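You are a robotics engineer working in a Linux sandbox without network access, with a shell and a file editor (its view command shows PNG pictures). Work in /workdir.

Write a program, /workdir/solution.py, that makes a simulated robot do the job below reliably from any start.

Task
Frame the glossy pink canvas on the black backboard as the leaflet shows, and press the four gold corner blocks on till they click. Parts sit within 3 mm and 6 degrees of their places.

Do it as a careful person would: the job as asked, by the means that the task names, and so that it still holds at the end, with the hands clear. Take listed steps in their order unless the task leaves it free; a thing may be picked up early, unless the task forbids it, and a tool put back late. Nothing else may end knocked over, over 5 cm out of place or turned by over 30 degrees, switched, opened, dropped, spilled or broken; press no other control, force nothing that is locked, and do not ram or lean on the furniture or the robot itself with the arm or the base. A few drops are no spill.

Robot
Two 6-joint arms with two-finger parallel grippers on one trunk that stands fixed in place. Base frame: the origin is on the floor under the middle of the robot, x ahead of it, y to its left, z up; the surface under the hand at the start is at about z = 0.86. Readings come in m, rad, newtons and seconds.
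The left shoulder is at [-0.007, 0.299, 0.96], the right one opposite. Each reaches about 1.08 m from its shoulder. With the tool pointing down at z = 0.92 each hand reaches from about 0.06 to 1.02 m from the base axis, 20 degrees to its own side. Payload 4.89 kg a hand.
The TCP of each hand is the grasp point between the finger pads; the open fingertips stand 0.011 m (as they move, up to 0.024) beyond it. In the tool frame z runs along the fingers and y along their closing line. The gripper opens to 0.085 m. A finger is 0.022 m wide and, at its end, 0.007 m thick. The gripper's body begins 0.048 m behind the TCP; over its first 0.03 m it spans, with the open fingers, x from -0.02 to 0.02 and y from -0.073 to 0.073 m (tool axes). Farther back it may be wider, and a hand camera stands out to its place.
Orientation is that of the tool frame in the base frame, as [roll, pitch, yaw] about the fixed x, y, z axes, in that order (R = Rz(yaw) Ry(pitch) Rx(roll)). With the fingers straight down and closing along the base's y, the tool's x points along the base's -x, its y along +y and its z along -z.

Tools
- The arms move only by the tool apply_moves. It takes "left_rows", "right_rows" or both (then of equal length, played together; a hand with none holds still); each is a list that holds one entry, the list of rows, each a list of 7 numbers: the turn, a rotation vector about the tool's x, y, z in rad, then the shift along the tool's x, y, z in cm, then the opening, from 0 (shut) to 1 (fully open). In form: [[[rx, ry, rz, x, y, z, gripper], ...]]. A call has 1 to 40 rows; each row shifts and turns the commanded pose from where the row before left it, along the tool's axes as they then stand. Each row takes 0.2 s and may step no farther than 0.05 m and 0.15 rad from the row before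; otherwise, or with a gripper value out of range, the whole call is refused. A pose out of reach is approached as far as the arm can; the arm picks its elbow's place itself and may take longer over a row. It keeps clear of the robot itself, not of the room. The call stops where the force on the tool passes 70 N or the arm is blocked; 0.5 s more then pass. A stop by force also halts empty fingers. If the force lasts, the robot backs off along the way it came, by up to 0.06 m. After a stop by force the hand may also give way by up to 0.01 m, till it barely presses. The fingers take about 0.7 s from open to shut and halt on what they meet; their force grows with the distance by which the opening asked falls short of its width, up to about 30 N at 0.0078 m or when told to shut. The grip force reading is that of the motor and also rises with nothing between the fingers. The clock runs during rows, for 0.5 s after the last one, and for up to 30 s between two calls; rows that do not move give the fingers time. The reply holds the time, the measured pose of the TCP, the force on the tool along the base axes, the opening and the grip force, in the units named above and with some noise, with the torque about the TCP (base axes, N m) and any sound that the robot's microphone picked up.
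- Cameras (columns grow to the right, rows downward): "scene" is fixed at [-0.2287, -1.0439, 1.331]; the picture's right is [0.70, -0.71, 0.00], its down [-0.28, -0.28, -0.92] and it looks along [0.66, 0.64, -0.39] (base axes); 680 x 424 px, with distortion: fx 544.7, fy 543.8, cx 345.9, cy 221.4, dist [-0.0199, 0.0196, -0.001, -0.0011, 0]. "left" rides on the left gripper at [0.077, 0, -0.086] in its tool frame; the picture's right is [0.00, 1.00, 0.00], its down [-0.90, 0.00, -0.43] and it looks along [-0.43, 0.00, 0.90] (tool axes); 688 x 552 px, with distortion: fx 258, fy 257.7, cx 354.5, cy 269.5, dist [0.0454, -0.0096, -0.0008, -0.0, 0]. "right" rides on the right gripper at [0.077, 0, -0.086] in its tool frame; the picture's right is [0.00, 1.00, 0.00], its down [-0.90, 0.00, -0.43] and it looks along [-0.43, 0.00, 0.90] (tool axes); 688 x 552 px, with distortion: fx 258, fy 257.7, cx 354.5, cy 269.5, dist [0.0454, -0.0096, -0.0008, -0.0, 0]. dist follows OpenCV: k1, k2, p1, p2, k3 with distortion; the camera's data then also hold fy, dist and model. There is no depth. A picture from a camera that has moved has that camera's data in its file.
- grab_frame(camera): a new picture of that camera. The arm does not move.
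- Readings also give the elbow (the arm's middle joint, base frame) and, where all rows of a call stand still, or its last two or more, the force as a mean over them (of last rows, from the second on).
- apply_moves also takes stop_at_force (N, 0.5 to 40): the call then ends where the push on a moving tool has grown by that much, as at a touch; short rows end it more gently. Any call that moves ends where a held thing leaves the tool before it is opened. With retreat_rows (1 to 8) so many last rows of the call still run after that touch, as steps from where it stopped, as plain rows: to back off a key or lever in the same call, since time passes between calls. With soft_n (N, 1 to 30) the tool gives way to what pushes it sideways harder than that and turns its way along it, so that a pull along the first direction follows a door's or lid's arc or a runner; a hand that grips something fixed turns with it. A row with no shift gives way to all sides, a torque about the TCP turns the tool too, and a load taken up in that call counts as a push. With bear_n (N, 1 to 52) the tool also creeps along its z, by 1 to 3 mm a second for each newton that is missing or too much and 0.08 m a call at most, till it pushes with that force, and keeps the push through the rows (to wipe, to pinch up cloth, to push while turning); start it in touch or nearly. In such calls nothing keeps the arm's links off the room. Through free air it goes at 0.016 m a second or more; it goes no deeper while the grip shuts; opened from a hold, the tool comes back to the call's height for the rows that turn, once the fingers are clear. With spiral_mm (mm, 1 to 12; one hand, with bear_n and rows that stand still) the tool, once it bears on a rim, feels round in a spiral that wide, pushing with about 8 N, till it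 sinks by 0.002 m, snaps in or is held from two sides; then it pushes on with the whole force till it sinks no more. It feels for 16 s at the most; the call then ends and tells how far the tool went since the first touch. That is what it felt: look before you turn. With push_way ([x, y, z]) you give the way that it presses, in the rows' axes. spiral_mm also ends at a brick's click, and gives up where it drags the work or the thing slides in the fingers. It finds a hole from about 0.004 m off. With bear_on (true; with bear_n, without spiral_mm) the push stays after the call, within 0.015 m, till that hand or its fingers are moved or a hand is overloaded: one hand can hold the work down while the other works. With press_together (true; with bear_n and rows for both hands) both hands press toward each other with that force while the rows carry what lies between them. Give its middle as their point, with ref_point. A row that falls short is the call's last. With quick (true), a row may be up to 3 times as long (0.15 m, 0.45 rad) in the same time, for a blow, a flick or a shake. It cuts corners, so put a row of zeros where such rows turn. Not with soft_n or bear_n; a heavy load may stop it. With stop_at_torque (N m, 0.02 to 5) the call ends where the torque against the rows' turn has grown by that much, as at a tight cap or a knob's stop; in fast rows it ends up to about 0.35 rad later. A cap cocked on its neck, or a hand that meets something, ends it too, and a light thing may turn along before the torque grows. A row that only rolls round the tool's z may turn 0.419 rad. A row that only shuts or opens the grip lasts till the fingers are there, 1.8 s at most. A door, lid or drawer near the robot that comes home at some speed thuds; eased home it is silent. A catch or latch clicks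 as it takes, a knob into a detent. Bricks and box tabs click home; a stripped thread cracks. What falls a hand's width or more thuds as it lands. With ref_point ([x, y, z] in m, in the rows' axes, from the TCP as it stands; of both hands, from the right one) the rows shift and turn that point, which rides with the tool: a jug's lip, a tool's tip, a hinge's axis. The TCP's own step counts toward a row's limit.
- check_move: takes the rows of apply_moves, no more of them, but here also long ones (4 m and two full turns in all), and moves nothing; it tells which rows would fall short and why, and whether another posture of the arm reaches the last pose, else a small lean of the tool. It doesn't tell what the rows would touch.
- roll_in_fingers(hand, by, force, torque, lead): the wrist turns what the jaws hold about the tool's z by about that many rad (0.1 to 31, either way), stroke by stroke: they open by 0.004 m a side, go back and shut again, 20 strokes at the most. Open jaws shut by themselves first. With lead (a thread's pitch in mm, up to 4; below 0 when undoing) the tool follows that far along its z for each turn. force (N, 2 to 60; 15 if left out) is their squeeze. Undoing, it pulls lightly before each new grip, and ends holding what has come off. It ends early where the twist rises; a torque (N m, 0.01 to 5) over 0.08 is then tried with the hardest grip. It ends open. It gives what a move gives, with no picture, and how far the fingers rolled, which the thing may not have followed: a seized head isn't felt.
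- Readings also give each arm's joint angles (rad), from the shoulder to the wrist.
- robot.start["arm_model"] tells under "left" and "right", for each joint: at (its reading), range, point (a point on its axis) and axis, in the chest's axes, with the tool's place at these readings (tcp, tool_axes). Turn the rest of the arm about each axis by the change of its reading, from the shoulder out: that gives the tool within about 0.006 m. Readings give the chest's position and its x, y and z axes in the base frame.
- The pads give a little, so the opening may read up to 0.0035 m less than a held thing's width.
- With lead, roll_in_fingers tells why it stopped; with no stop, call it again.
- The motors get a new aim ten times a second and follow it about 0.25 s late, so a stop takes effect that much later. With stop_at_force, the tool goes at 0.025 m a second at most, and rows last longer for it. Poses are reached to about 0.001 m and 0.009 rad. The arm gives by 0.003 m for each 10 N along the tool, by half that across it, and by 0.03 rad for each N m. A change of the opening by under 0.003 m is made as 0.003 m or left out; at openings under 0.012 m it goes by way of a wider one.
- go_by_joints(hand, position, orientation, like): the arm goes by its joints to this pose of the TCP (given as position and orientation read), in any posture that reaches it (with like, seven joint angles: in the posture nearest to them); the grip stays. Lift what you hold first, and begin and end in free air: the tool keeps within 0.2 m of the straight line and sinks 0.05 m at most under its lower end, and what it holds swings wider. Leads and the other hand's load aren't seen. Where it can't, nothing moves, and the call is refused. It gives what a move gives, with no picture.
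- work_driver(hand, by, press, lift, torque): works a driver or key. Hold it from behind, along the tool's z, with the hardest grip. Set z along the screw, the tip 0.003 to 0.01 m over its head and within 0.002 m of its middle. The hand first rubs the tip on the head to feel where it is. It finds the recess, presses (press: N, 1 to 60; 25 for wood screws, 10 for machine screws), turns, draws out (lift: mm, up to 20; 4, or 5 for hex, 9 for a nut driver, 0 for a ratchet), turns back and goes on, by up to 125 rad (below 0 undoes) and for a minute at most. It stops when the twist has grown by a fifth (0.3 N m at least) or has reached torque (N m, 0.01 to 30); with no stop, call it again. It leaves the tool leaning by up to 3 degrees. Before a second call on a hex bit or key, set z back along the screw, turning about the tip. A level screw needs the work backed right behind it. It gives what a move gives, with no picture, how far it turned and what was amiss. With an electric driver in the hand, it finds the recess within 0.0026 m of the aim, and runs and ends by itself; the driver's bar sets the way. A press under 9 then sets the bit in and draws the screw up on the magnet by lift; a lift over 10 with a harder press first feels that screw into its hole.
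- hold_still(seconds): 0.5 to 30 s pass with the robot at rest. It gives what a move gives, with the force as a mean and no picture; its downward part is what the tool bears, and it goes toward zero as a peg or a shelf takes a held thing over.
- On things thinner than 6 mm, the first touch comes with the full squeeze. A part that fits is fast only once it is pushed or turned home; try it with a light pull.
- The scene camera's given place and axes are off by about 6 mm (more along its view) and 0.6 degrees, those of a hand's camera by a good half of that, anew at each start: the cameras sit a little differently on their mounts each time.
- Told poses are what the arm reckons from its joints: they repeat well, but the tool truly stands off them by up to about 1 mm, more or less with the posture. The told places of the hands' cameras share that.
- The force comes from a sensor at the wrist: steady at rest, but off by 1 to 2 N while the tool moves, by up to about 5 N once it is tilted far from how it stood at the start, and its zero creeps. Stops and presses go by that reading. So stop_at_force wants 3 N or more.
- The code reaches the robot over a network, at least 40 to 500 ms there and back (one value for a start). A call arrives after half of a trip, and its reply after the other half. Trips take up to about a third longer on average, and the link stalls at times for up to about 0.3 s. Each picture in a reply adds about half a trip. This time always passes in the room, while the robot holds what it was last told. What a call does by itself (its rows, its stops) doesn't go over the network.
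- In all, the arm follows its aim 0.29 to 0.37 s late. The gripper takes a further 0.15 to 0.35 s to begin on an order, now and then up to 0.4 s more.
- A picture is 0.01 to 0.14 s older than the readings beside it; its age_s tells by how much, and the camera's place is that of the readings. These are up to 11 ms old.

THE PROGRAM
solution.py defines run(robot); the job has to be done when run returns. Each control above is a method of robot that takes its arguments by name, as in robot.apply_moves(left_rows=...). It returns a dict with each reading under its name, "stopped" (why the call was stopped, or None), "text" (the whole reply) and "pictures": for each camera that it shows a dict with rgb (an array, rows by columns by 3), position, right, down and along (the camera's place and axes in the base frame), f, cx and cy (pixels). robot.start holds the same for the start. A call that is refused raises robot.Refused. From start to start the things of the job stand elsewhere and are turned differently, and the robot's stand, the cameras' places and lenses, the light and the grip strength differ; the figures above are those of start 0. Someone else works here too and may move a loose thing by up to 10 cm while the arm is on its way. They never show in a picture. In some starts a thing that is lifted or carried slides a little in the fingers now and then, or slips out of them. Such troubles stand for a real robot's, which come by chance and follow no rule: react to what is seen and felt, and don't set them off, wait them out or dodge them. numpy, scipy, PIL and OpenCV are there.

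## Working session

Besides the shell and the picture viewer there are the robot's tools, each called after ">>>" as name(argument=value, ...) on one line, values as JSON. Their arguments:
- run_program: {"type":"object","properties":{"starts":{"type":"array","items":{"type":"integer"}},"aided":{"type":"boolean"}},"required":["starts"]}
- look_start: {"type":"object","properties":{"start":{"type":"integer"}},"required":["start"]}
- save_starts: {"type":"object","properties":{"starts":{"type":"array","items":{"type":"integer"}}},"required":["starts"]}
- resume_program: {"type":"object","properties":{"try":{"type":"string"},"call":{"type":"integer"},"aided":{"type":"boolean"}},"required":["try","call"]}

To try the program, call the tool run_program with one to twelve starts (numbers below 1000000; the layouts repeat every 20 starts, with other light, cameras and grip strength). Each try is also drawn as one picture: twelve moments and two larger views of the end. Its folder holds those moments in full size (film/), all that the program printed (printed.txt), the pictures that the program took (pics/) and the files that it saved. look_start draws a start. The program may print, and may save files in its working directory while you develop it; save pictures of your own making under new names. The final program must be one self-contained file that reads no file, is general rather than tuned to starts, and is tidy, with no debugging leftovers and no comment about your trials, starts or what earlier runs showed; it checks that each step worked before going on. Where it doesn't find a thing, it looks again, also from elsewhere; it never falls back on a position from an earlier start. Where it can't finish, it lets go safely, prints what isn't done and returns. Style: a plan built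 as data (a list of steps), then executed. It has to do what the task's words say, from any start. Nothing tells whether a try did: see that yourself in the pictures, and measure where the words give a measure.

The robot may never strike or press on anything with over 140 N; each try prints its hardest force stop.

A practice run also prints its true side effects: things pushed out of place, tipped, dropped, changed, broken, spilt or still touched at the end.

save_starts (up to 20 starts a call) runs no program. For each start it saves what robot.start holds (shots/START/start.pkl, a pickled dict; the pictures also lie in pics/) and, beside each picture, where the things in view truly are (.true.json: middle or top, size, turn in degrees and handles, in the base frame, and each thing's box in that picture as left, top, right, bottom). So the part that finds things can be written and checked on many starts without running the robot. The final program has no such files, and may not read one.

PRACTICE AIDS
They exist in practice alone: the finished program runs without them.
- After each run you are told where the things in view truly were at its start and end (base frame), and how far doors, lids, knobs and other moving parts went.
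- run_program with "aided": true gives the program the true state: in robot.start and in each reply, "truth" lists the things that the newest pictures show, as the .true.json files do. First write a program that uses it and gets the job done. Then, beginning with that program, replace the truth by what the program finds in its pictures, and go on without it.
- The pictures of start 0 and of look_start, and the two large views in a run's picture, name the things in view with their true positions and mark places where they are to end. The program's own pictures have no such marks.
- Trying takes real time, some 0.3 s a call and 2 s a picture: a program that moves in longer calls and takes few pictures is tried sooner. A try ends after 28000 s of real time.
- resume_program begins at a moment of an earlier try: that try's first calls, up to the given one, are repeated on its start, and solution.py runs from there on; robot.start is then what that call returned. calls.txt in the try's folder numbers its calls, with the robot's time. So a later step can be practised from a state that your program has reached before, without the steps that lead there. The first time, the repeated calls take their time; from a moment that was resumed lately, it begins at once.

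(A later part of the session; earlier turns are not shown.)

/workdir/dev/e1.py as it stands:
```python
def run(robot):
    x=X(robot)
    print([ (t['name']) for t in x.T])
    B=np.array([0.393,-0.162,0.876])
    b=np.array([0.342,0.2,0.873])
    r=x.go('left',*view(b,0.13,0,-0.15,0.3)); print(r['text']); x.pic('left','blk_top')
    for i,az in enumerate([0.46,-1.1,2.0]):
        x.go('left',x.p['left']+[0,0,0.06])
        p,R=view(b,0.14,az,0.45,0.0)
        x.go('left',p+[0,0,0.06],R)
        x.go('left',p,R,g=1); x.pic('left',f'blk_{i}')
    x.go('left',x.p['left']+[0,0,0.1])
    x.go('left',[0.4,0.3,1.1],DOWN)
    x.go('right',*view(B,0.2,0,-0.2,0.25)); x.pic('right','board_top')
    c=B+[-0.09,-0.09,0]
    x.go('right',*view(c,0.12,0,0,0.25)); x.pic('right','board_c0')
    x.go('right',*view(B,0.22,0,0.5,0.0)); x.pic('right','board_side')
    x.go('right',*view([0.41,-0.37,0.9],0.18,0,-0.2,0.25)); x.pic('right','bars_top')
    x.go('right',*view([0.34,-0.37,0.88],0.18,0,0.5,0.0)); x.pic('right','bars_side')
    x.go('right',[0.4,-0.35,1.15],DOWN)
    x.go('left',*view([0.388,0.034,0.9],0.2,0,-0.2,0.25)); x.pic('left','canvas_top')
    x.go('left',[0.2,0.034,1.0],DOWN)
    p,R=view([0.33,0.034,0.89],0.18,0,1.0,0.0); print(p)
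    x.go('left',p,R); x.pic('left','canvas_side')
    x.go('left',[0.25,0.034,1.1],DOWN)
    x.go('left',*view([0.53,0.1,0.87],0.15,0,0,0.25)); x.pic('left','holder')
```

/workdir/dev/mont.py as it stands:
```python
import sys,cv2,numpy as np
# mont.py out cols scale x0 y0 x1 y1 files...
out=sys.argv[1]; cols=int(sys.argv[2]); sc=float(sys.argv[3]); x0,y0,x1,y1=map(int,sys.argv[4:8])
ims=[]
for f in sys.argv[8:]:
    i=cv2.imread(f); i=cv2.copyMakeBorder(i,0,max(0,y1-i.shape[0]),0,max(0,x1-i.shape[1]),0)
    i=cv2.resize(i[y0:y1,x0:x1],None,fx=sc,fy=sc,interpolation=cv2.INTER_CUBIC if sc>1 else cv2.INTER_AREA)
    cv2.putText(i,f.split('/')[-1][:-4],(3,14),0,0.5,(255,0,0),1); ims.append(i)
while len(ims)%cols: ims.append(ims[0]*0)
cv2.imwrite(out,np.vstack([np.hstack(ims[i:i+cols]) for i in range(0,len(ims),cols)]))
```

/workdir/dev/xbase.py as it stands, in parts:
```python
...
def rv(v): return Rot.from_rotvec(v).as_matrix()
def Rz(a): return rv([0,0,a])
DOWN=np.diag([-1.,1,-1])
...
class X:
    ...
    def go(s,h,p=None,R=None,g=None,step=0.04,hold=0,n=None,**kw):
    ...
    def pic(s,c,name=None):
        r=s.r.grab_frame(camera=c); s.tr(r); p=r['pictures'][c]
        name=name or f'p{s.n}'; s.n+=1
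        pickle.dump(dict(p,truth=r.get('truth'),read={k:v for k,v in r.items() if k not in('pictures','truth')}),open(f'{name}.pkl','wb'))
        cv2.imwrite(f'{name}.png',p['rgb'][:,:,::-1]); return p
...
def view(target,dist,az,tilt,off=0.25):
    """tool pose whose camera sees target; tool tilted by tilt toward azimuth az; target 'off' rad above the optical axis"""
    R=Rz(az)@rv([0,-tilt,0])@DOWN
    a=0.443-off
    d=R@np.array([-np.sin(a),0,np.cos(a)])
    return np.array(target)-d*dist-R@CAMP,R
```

View /workdir/v/a.png

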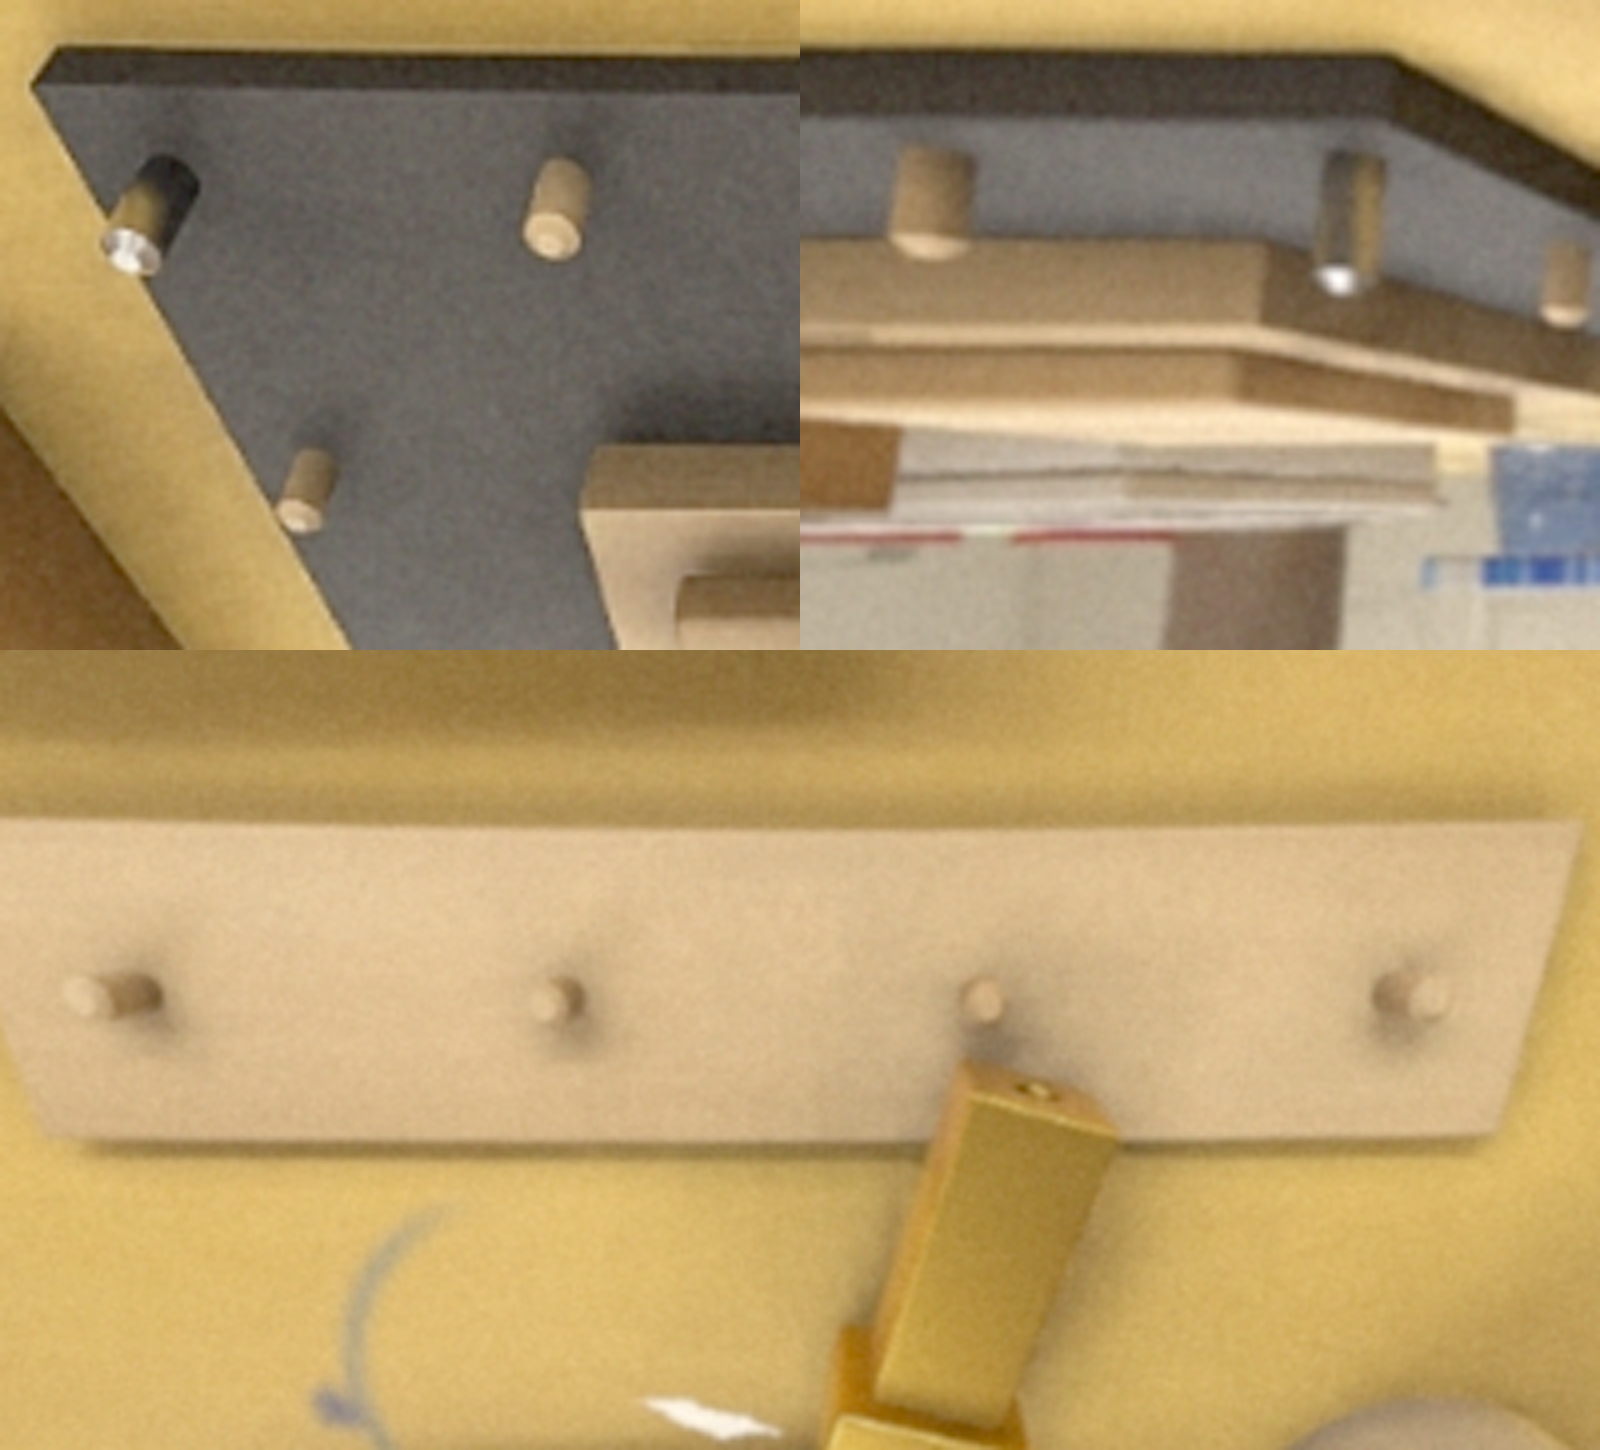

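```bash
cd /workdir/dev && cat > e2.py <<'E'
def run(robot):
    x=X(robot)
    B=np.array([0.393,-0.162,0.876])
    x.go('left',[0.4,0.35,1.2],DOWN)
    x.go('right',[0.42,-0.2,1.15],DOWN)
    for i,(az,tilt,d) in enumerate([(0,-0.2,0.22),(1.57,-0.2,0.22),(1.57,0.35,0.24),(2.6,0,0.2),(0,0.3,0.22),(-1.57,-0.1,0.2),(-1.57,0.3,0.24)]):
        p,R=view(B,d,az,tilt,0.25 if tilt<0.1 else 0.1)
        x.go('right',p,R); x.pic('right',f'rb{i}')
    x.go('right',[0.42,-0.3,1.15],DOWN)
    # look at the right gripper with the left camera
    x.go('right',[0.40,-0.12,1.05],DOWN)
    Rl=Rz(-np.pi/2)@rv([0,-1.13,0])@DOWN
    x.go('left',[0.38,0.05,1.17],Rl); x.pic('left','g0')
    x.go('right',g=0.25,hold=6); x.pic('left','g1')
    x.go('right',R=Rz(np.pi/2-0.001)@DOWN); x.pic('left','g2'); x.pic('right','f25')
    x.go('right',g=0.5,hold=5); x.pic('left','g3'); x.pic('right','f50')
    x.go('right',g=1,hold=5); x.pic('left','g4')
    x.go('right',g=0,hold=7); x.pic('left','g5'); x.pic('right','f0')
    x.go('right',g=1,hold=5)
    x.go('left',[0.388,0.25,1.1],Rz(-np.pi/2)@DOWN)
    C=np.array([0.388,0.034,1.0])
    for tilt in (0.35,0.2,0.1,0):
        x.go('right',C+[0,-0.086,0],Rz(np.pi/2)@rv([0,-tilt,0])@DOWN)
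        r=x.go('left',C+[0,0.086,0],Rz(-np.pi/2)@rv([0,-tilt,0])@DOWN)
        print(r['text'][-300:])
    x.pic('scene','two'); x.pic('left','two_l')
E
cat xbase.py e2.py > ../solution.py
```

```text
(no output)
```

>>> run_program(starts=[0])

```text
start 0: the program ran to its end; ended at 64 s after 45 calls; force stops 0; side effects: none; picture: runs/003_start0/film.png
truly, at the start (base frame, m): frame backboard middle [0.393, -0.162, 0.876], turned -90.0 degrees; glossy pink canvas middle [0.388, 0.034, 0.899], turned -89.0 degrees; frame bar middle [0.406, -0.305, 0.883], turned 0.0 degrees; frame bar middle [0.395, -0.351, 0.883], turned -3.0 degrees; frame bar middle [0.401, -0.39, 0.883], turned 0.0 degrees; frame bar middle [0.443, -0.447, 0.883], turned -12.0 degrees; corner block middle [0.555, 0.118, 0.877], turned -15.0 degrees; corner block middle [0.537, 0.275, 0.873], turned 98.0 degrees; corner block middle [0.342, 0.2, 0.873], turned -116.0 degrees; corner block middle [0.654, -0.038, 0.873], turned -141.0 degrees; stir stick middle [0.598, 0.177, 0.937], turned -35.0 degrees; painting block middle [0.388, 0.034, 0.875], turned -89.0 degrees; corner block holder middle [0.517, 0.09, 0.87], turned -90.0 degrees; stir stick middle [0.604, 0.226, 0.937], turned -157.0 degrees; stir stick middle [0.643, 0.197, 0.937], turned 82.0 degrees; dust pick middle [0.605, 0.03, 0.865], turned 94.0 degrees
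truly, at the end (base frame, m): frame backboard middle [0.393, -0.162, 0.876], turned -90.0 degrees; glossy pink canvas middle [0.388, 0.034, 0.899], turned -89.0 degrees; frame bar middle [0.406, -0.305, 0.883], turned 0.0 degrees; frame bar middle [0.395, -0.351, 0.883], turned -3.0 degrees; frame bar middle [0.401, -0.39, 0.883], turned 0.0 degrees; frame bar middle [0.443, -0.447, 0.883], turned -12.0 degrees; corner block middle [0.555, 0.118, 0.877], turned -15.0 degrees; corner block middle [0.537, 0.275, 0.873], turned 98.0 degrees; corner block middle [0.342, 0.2, 0.873], turned -116.0 degrees; corner block middle [0.654, -0.038, 0.873], turned -141.0 degrees; painting block middle [0.388, 0.034, 0.875], turned -89.0 degrees; corner block holder middle [0.517, 0.09, 0.87], turned -90.0 degrees; stir stick middle [0.604, 0.226, 0.937], turned -157.0 degrees; dust pick middle [0.605, 0.03, 0.865], turned 94.0 degrees; stick pot middle [0.615, 0.2, 0.895], turned 90.0 degrees; stir stick middle [0.643, 0.197, 0.937], turned 82.0 degrees
truly, parts that move: alcohol spray bottle trigger turns from 0 (shut) to 20 (open) degrees: -0 at the start, -0 to -0 on the way, -0 at the end; brush case lid turns from 0 (shut) to 105 (open) degrees: -0 at the start, -0 to -0 on the way, -0 at the end
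 -0.6] [-0.002 -0.002  0.005] F [-0.1, -0.7, 0.3] op 0.0 24.6 None t 48.6 []
go right [ 0.4  -0.12  1.05] err [ 0.3 -0.1 -0.6] [-0.002 -0.002  0.005] F [-0.4, -0.5, 0.4] op 0.0852 0.1 None t 51.8 []
go left [0.388 0.25  1.1  ] err [ 0.1 -0.2  1. ] [-0.007  0.002  0.002] F [0.1, -0.7, -0.4] op 0.0852 0.1 None t 54.3 []
go right [ 0.388 -0.052  1.   ] err [-0.4  0.2 -1.2] [-0.005 -0.002  0.005] F [-0.6, -0.3, 0.0] op 0.0852 0.1 None t 55.6 []
go left [0.388 0.12  1.   ] err [0.1 0.1 0. ] [ 0.005  0.003 -0.003] F [0.2, -0.3, 0.3] op 0.0852 0.1 None t 57.3 []
ip_force: 0.1
right_joint angles: [0.403, -0.091, 0.0, 2.114, 2.166, 1.251, -1.148]
right_elbow: [0.0218, -0.4289, 1.3831]
left joints allow a turn about the tool's z of: [1.745, -4.363]
chest position: [-0.0001, -0.0001, 0.9603]
chest axes: [[1.0, 0.0, 0.0001], [0.0, 1.0, 0.0], [-0.0001, 0.0, 1.0]]
go right [ 0.388 -0.052  1.   ] err [-0.3 -0.1 -0.7] [ 0.002 -0.002  0.003] F [-0.4, -0.5, 0.1] op 0.0852 0.1 None t 58.5 []
go left [0.388 0.12  1.   ] err [ 0.5 -0.1  0.4] [-0.004 -0.    -0.002] F [-0.1, -0.8, -0.3] op 0.0852 0.1 None t 59.6 []
_grip_force: 0.2
right_joint angles: [0.475, -0.051, 0.0, 2.035, 2.079, 1.391, -1.091]
right_elbow: [0.0379, -0.423, 1.384]
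left joints allow a turn about the tool's z of: [1.745, -4.189]
chest position: [0.0001, -0.0001, 0.9603]
chest axes: [[1.0, 0.0, -0.0001], [0.0, 1.0, 0.0], [0.0001, 0.0, 1.0]]
go right [ 0.388 -0.052  1.   ] err [ 0.  -0.3 -0.8] [ 0.001 -0.002  0.004] F [-0.2, -0.1, 0.0] op 0.0852 0.0 None t 60.7 []
go left [0.388 0.12  1.   ] err [ 0.3 -0.7  1.1] [-0.003 -0.002 -0.002] F [0.0, 0.0, -0.2] op 0.0852 0.1 None t 61.6 []
852
right_grip_force: 0.1
right_joint angles: [0.524, -0.016, 0.0, 1.979, 2.014, 1.485, -1.049]
right_elbow: [0.0509, -0.417, 1.385]
left joints allow a turn about the tool's z of: [1.745, -4.189]
chest position: [-0.0, -0.0001, 0.9603]
chest axes: [[1.0, 0.0, 0.0], [0.0, 1.0, 0.0], [0.0, 0.0, 1.0]]
go right [ 0.388 -0.052  1.   ] err [ 0.4 -0.  -0.7] [ 0.002 -0.004  0.004] F [0.0, -0.2, 0.3] op 0.0852 0.1 None t 62.6 []
go left [0.388 0.12  1.   ] err [0.8 0.1 0.7] [-0.005 -0.002 -0.002] F [0.2, -0.2, -0.4] op 0.0852 0.1 None t 63.5 []
.0852
right_grip_force: 0.1
right_joint angles: [0.567, 0.021, 0.0, 1.925, 1.95, 1.571, -1.009]
right_elbow: [0.064, -0.4091, 1.3851]
left joints allow a turn about the tool's z of: [1.92, -4.189]
chest position: [-0.0, -0.0001, 0.9603]
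chest axes: [[1.0, 0.0, 0.0], [0.0, 1.0, 0.0], [0.0, 0.0, 1.0]]
```

```bash
cd /workdir; R=runs/003_start0; python3 dev/mont.py v/a.jpg 3 0.95 0 0 688 440 $R/g0.png $R/g1.png $R/g2.png $R/g3.png $R/g4.png $R/g5.png $R/f25.png $R/f0.png $R/two.png; head -12 $R/printed.txt
```

```text
go left [0.4  0.35 1.2 ] err [-0.5  0.4  0.8] [-0.006 -0.003  0.002] F [0.2, 0.0, 0.3] op 0.0852 0.1 None t 2.5 []
go right [ 0.42 -0.2   1.15] err [-1.   0.2  0. ] [-0.004  0.    -0.001] F [-0.3, -0.5, 0.0] op 0.0852 0.0 None t 4.6 []
go right [ 0.4529 -0.162   0.9964] err [-0.5  0.3  0.2] [-0.002 -0.001  0.002] F [0.0, -0.5, 0.7] op 0.0852 0.0 None t 6.3 []
go right [ 0.393  -0.1021  0.9964] err [ 0.1 -0.3 -0.2] [0.001 0.    0.001] F [0.5, -0.5, 0.2] op 0.0852 0.1 None t 9.7 []
go right [ 0.393  -0.2135  1.0063] err [ 0.   0.3 -0.1] [ 0.001 -0.008  0.003] F [-0.3, 0.1, -0.1] op 0.0852 0.1 None t 11.4 []
go right [ 0.3599 -0.1421  0.9863] err [-0.1 -0.1 -0.4] [-0.     0.     0.003] F [-0.1, -0.2, 0.1] op 0.0852 0.1 None t 14.0 []
go right [ 0.3601 -0.162   0.9927] err [ 0.2 -0.2 -0.9] [ 0.     0.001 -0.   ] F [0.0, 0.0, -0.2] op 0.0852 0.0 None t 18.8 []
go right [ 0.393  -0.2115  0.9819] err [ 0.4 -0.3 -0.3] [ 0.005 -0.001  0.006] F [-0.2, 0.1, 0.1] op 0.0852 0.1 None t 22.2 []
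go right [ 0.393  -0.1171  1.0087] err [-0.8 -0.  -0.6] [ 0.    -0.007  0.002] F [0.3, -0.8, -0.1] op 0.0852 0.1 None t 23.8 []
go right [ 0.42 -0.3   1.15] err [ 0.6 -0.1 -0.7] [0.004 0.    0.002] F [-0.2, 0.2, -0.3] op 0.0852 0.1 None t 27.1 []
go right [ 0.4  -0.12  1.05] err [ 0.1  0.  -1. ] [-0.006  0.    -0.001] F [0.3, -0.2, 0.2] op 0.0852 0.1 None t 29.0 []
go left [0.38 0.05 1.17] err [-0.3  0.1  0.8] [ 0.004 -0.003 -0.003] F [0.1, -1.3, -0.4] op 0.0852 0.1 None t 32.5 []
```

View /workdir/v/a.jpg

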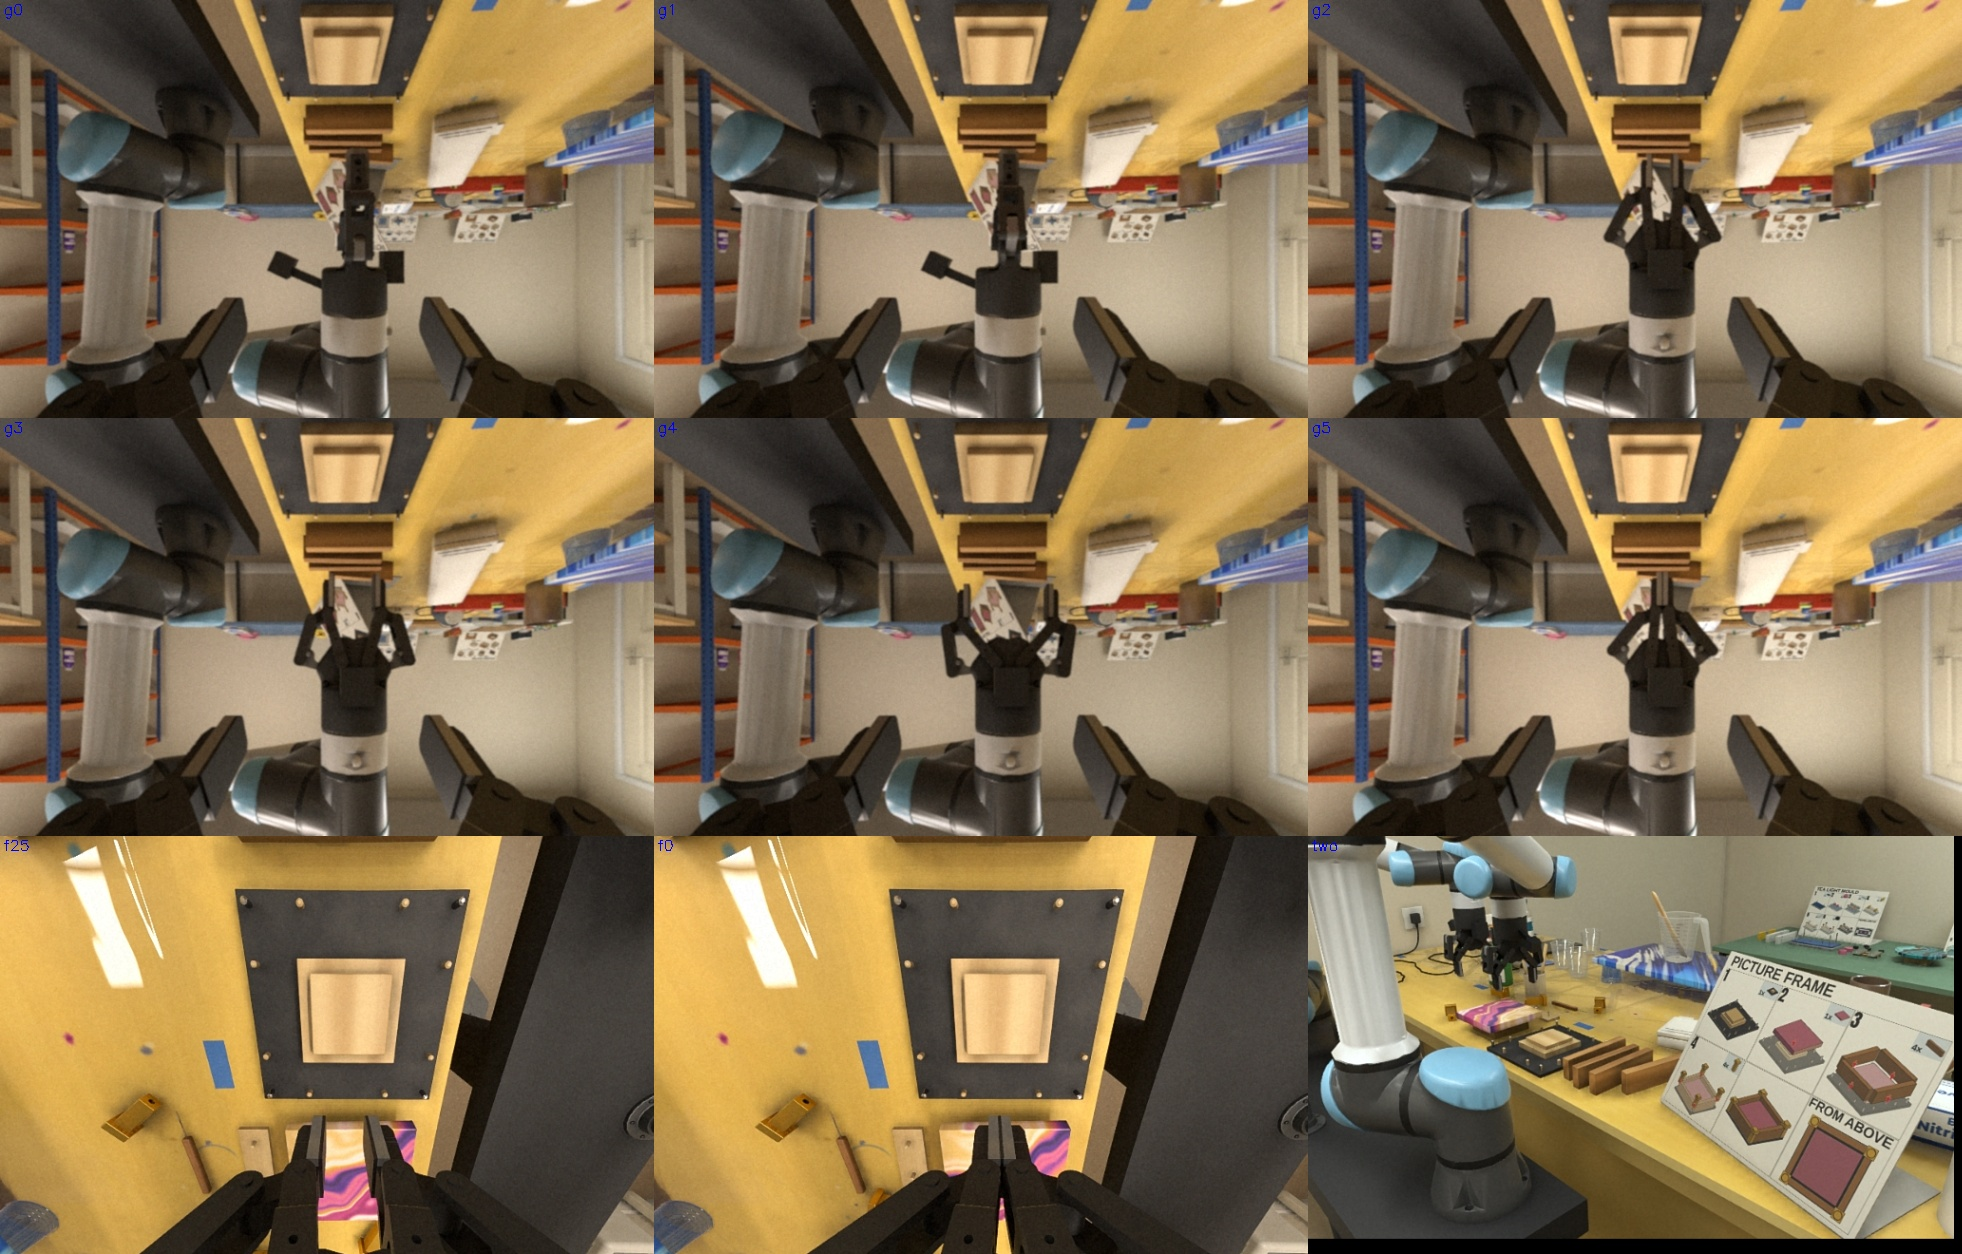

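```bash
cd /workdir/dev && cat > meas.py <<'E'
import numpy as np, cv2, pickle
from scipy.spatial.transform import Rotation as Rot
from scipy.optimize import least_squares
from scipy.ndimage import map_coordinates
rv=lambda v: Rot.from_rotvec(v).as_matrix()
class V:
    def __init__(s,f):
        p=pickle.load(open(f,'rb')); s.p=p; s.img=cv2.GaussianBlur(p['rgb'].astype(np.float32),(0,0),0.7)
        s.R=np.array([p['right'],p['down'],p['along']]).T; s.t=np.array(p['position'])
    def pose(s,m): return s.R@rv(m[:3]), s.t+s.R@m[3:]
    def proj(s,P,m):
        R,t=s.pose(m); c=(P-t)@R; x,y=c[:,0]/c[:,2],c[:,1]/c[:,2]; k1,k2,p1,p2,k3=s.p['dist']; r=x*x+y*y; d=1+k1*r+k2*r*r
        return np.c_[s.p['f']*(x*d+2*p1*x*y+p2*(r+2*x*x))+s.p['cx'],s.p['fy']*(y*d+p1*(r+2*y*y)+2*p2*x*y)+s.p['cy']]
    def ray(s,uv,m):
        K=np.array([[s.p['f'],0,s.p['cx']],[0,s.p['fy'],s.p['cy']],[0,0,1]])
        n=cv2.undistortPoints(np.array(uv,float).reshape(-1,1,2),K,s.p['dist']).reshape(-1,2)
        R,t=s.pose(m); return t,np.c_[n,np.ones(len(n))]@R.T
def edges(boxes,n=14):
    P=[];D=[];N=[]
    for lo,hi in boxes:
        b=np.array([lo,hi]); I=np.eye(3)
        for a in range(3):
            i,j=(a+1)%3,(a+2)%3
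            for si in(0,1):
                for sj in(0,1):
                    for t in np.linspace(.12,.88,n if a<2 else n//2):
                        p=np.zeros(3); p[a]=lo[a]+t*(hi[a]-lo[a]); p[i]=b[si,i]; p[j]=b[sj,j]
                        P.append(p);D.append(I[a]);N.append([I[i]*(2*si-1),I[j]*(2*sj-1)])
    return np.array(P),np.array(D),np.array(N)
def visible(P,N,boxes,c):
    d=c-P; u=d/np.linalg.norm(d,axis=1)[:,None]; f=np.einsum('nkj,nj->nk',N,u)
    ok=(f.max(1)>0.15)&~((f>0)&(f<0.2)).any(1)
    for lo,hi in boxes:
        a=(np.array(lo)+2e-4-P)/d; b=(np.array(hi)-2e-4-P)/d
        ok&=~((np.minimum(a,b).max(1)<np.maximum(a,b).min(1))&(np.maximum(a,b).min(1)>0))
    return ok
def search(v,uv,n,r):
    s=np.arange(-r-1,r+1.01,.5); t=np.c_[-n[:,1],n[:,0]]
    prof=0
    for o in(-1.5,0,1.5):
        q=uv[:,None]+n[:,None]*s[None,:,None]+o*t[:,None]
        prof=prof+np.stack([map_coordinates(v.img[:,:,k],[q[...,1],q[...,0]],order=1) for k in range(3)],-1)/3
    g=np.linalg.norm(prof[:,2:]-prof[:,:-2],axis=2); s=s[1:-1]
    i=np.argmax((g*np.exp(-.5*(s/r)**2))[:,1:-1],1)+1; a=np.arange(len(i))
    for _ in range(2): i=np.clip(i+(g[a,i+1]>g[a,i])*1-(g[a,i-1]>g[a,i])*1,1,len(s)-2)
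    l,m,h=g[a,i-1],g[a,i],g[a,i+1]
    return s[i]+.5*np.clip(.5*(l-h)/np.minimum(l-2*m+h,-1e-6),-1,1),m
def fit(views,model,x0,sig,radii=(10,6,4,3,2,2),maxrow=300):
    """model(x)->(boxes,R,t); last 6 = mount"""
    x=np.array(x0,float)
    for r in radii:
        boxes,R,t=model(x); P,D,N=edges(boxes); obs=[]
        for v in views:
            W=P@R.T+t; uv=v.proj(W,x[-6:]); d=v.proj(W+D@R.T*1e-4,x[-6:])-uv; L=np.linalg.norm(d,axis=1); n=np.c_[-d[:,1],d[:,0]]/L[:,None]
            ok=visible(P,N,boxes,R.T@(v.pose(x[-6:])[1]-t))&(uv[:,0]>10)&(uv[:,0]<678)&(uv[:,1]>10)&(uv[:,1]<maxrow)
            o,g=search(v,uv,n,r); ok&=g>5
            obs.append((ok,(uv+o[:,None]*n)[ok],n[ok]))
        def res(y):
            b,R,t=model(y); W=edges(b)[0]@R.T+t
            return np.concatenate([((v.proj(W[ok],y[-6:])-q)*n).sum(1) for v,(ok,q,n) in zip(views,obs)]+[(y-x0)/sig*0.3])
        s=least_squares(res,x,loss='cauchy',f_scale=r/5,x_scale=sig,max_nfev=15); x=s.x
    print('med res',np.median(abs(s.fun)),len(s.fun))
    return x
def draw(v,P,m,sc=2):
    im=cv2.resize(v.p['rgb'][:,:,::-1],None,fx=sc,fy=sc,interpolation=cv2.INTER_CUBIC)
    for u in v.proj(P,m): cv2.circle(im,tuple(int(a) for a in((u+.5)*sc)),1,(255,0,0),-1)
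    return im
E
cat > m1.py <<'E'
from meas import *
np.set_printoptions(precision=4,suppress=True,linewidth=160)
vs=[V(f'../runs/003_start0/rb{i}.pkl') for i in range(7)]+[V(f'../runs/002_start0/{n}.pkl') for n in('board_top','board_side','bars_top')]
def model(x):
    a,h,b,hb,c,hc=x[4:10]
    return [([-a,-a,0],[a,a,h]),([-b,-b,h],[b,b,hb]),([-c,-c,hb],[c,c,hc])],rv([0,0,x[3]]),x[:3]
x0=[.393,-.162,.86,0,.102,.008,.048,.024,.036,.033,0,0,0,0,0,0]
x=fit(vs,model,x0,np.array([.005]*3+[.02]+[.003]*6+[.006]*3+[.004]*3))
print(x)
m=x[-6:]
# dowel tips and pin tips
b,R,t=model(x)
for v in vs[:1]+vs[7:8]:
    for z in(0.008,0.02):
        g=np.arange(-.11,.11,.0002); X,Y=np.meshgrid(g,g); P=np.c_[X.ravel(),Y.ravel(),np.full(X.size,z)]@R.T+t
pickle.dump(x,open('m1.pkl','wb'))
def cyl(cx,cy,r,z0,z1):
    a=np.linspace(0,6.28,12)
    return np.vstack([np.c_[cx+r*np.cos(a),cy+r*np.sin(a),np.full(12,z)] for z in(z0,z1)])
P=np.vstack([edges(b)[0]]+[cyl(*(rv([0,0,k*np.pi/2])@[.09,y,0])[:2],.003,b[0][1][2],b[0][1][2]+h) for k in range(4) for y,h in((-.045,.012),(.045,.012),(.09,.015))])
cv2.imwrite('../v/a.png',np.vstack([draw(vs[8],P@R.T+t,m,4)[500:1100,650:2300],draw(vs[7],P@R.T+t,m,4)[130:730,650:2300]]))
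E
python3 m1.py
```

```text
med res 0.2090129882061642 1808
[ 0.3915 -0.1609  0.8591  0.0014  0.1013  0.009   0.0497  0.0224  0.0373  0.0315  0.0028  0.0018 -0.0035 -0.0041  0.0016 -0.0046]
```

View /workdir/v/a.png

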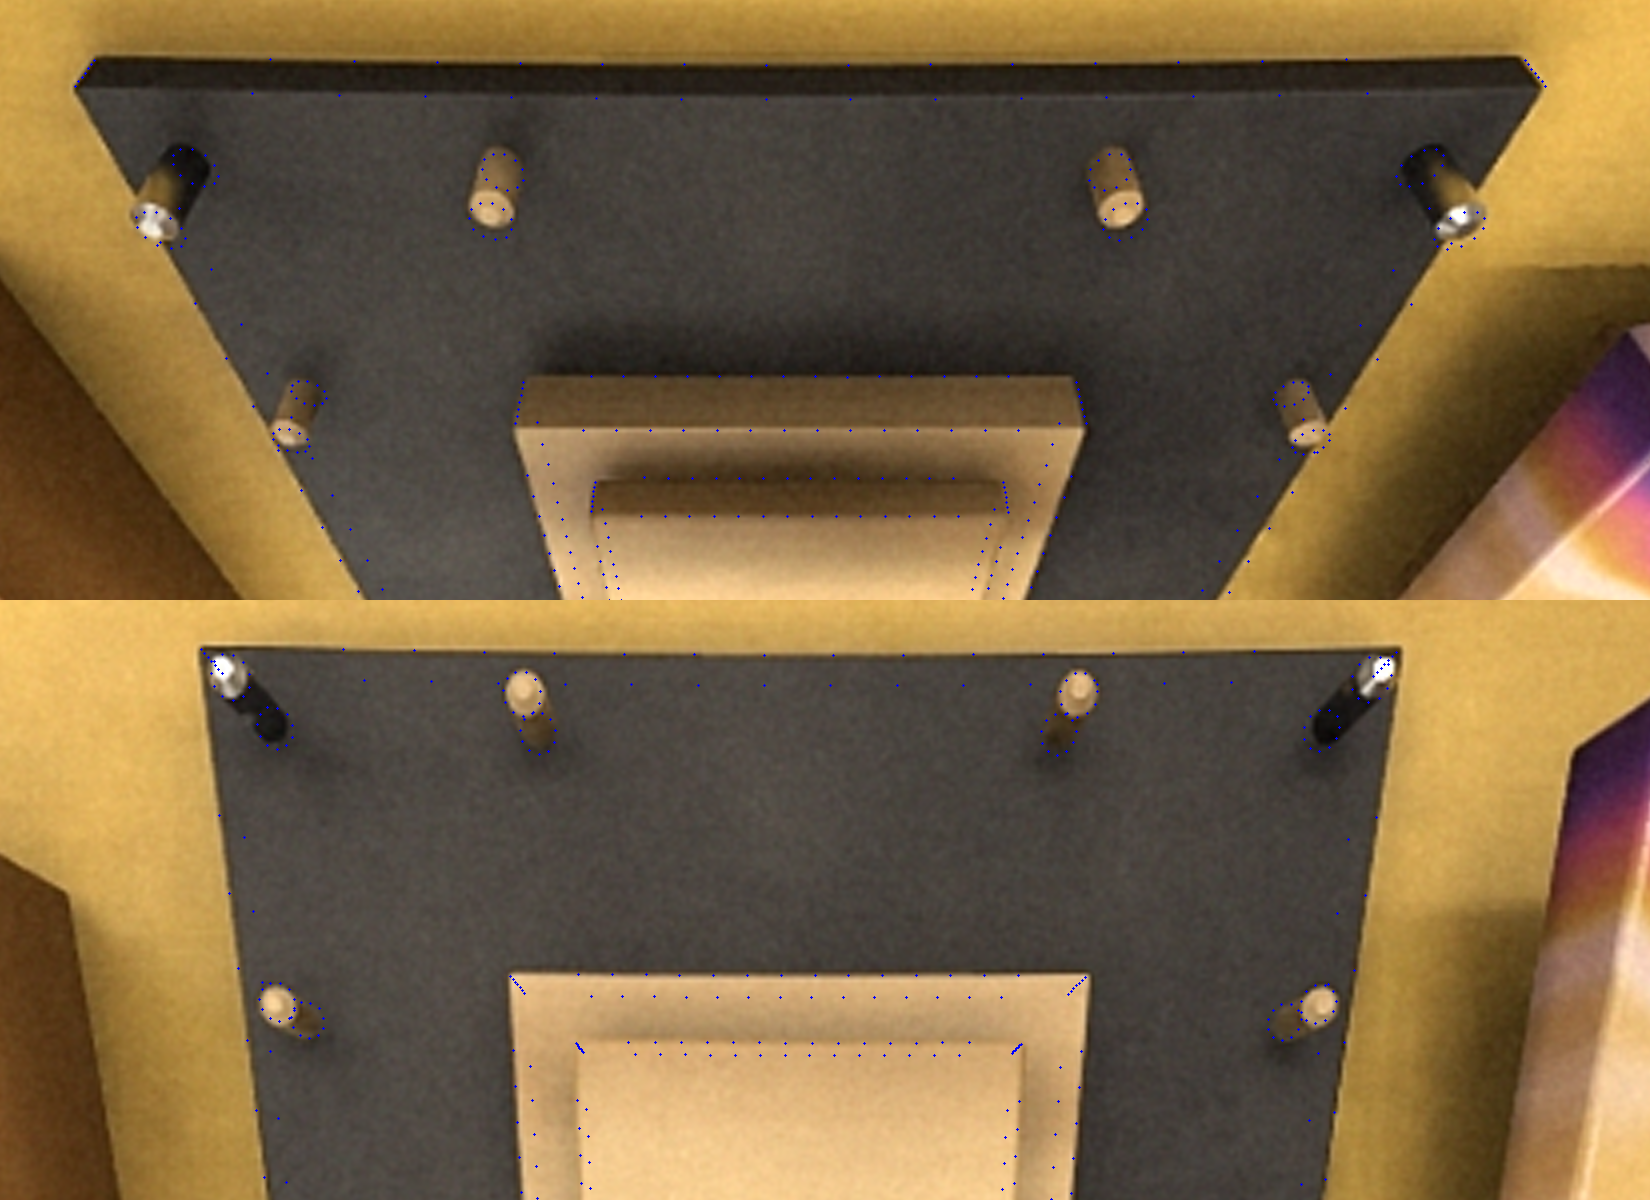

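```bash
cd /workdir/dev && cat > m2.py <<'E'
from meas import *
np.set_printoptions(precision=4,suppress=True,linewidth=160)
vs=[V(f'../runs/002_start0/{n}.pkl') for n in('blk_top','blk_0','blk_1','blk_2')]
def model(x):
    a,L,c,L2=x[6:10]
    R=rv([0,0,x[3]])@rv([0,x[4],0])@rv([0,0,x[5]])
    return [([-a,-a,-.0285],[a,a,L-.0285]),([-c,-c,L-.0285],[c,c,L2-.0285])],R,x[:3]
x0=[.342,.2,.873,np.radians(64),np.radians(84),0,.009,.046,.015,.055,0,0,0,0,0,0]
x=fit(vs,model,x0,np.array([.003]*3+[.05]*3+[.002]*4+[.006]*3+[.004]*3),radii=(16,12,10,6,4,3,2,2))
print(x,np.degrees(x[3:6]))
b,R,t=model(x)
cv2.imwrite('../v/a.png',np.hstack([draw(v,edges(b)[0]@R.T+t,x[-6:],3)[y:y+500,820:1320] for v,y in zip(vs,(360,560,560,560))]))
vs=[V(f'../runs/003_start0/rb{i}.pkl') for i in range(7)]+[V(f'../runs/002_start0/{n}.pkl') for n in('board_top','board_side','bars_top')]
def model(x):
    a,h,b,hb,c,hc=x[4:10]; a=.102
    return [([-a,-a,0],[a,a,h]),([-b,-b,h],[b,b,hb]),([-c,-c,hb],[c,c,hc])],rv([0,0,x[3]]),x[:3]
x0=[.393,-.162,.86,0,.102,.008,.048,.024,.036,.033,0,0,0,0,0,0]
for k in (1,.995,1.005):
    for v in vs: v.p['f']*=k; v.p['fy']*=k
    print(k,fit(vs,model,x0,np.array([.005]*3+[.02]+[.003]*6+[.006]*3+[.004]*3)))
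    for v in vs: v.p['f']/=k; v.p['fy']/=k
E
python3 m2.py
```

```text
med res 0.25967624150052254 526
[ 0.3438  0.2023  0.8628  1.1119  1.4564 -0.0064  0.0085  0.0401  0.0128  0.0493  0.0037 -0.0009  0.0005  0.0021 -0.0064  0.0244] [63.7046 83.4474 -0.3682]
med res 0.2641719566208264 1804
1 [ 0.3915 -0.1609  0.86    0.0017  0.102   0.0084  0.0499  0.0221  0.0374  0.0314  0.0041  0.0001 -0.0043 -0.0037  0.0023 -0.006 ]
med res 0.2518620001465851 1803
0.995 [ 0.3915 -0.1609  0.8601  0.0017  0.102   0.0085  0.0499  0.022   0.0375  0.0313  0.0045  0.0006 -0.0041 -0.0038  0.0024 -0.0052]
med res 0.2743098499902104 1806
1.005 [ 0.3915 -0.1608  0.86    0.0017  0.102   0.0082  0.0498  0.0221  0.0374  0.0313  0.004  -0.0008 -0.0045 -0.0035  0.0023 -0.0067]
```

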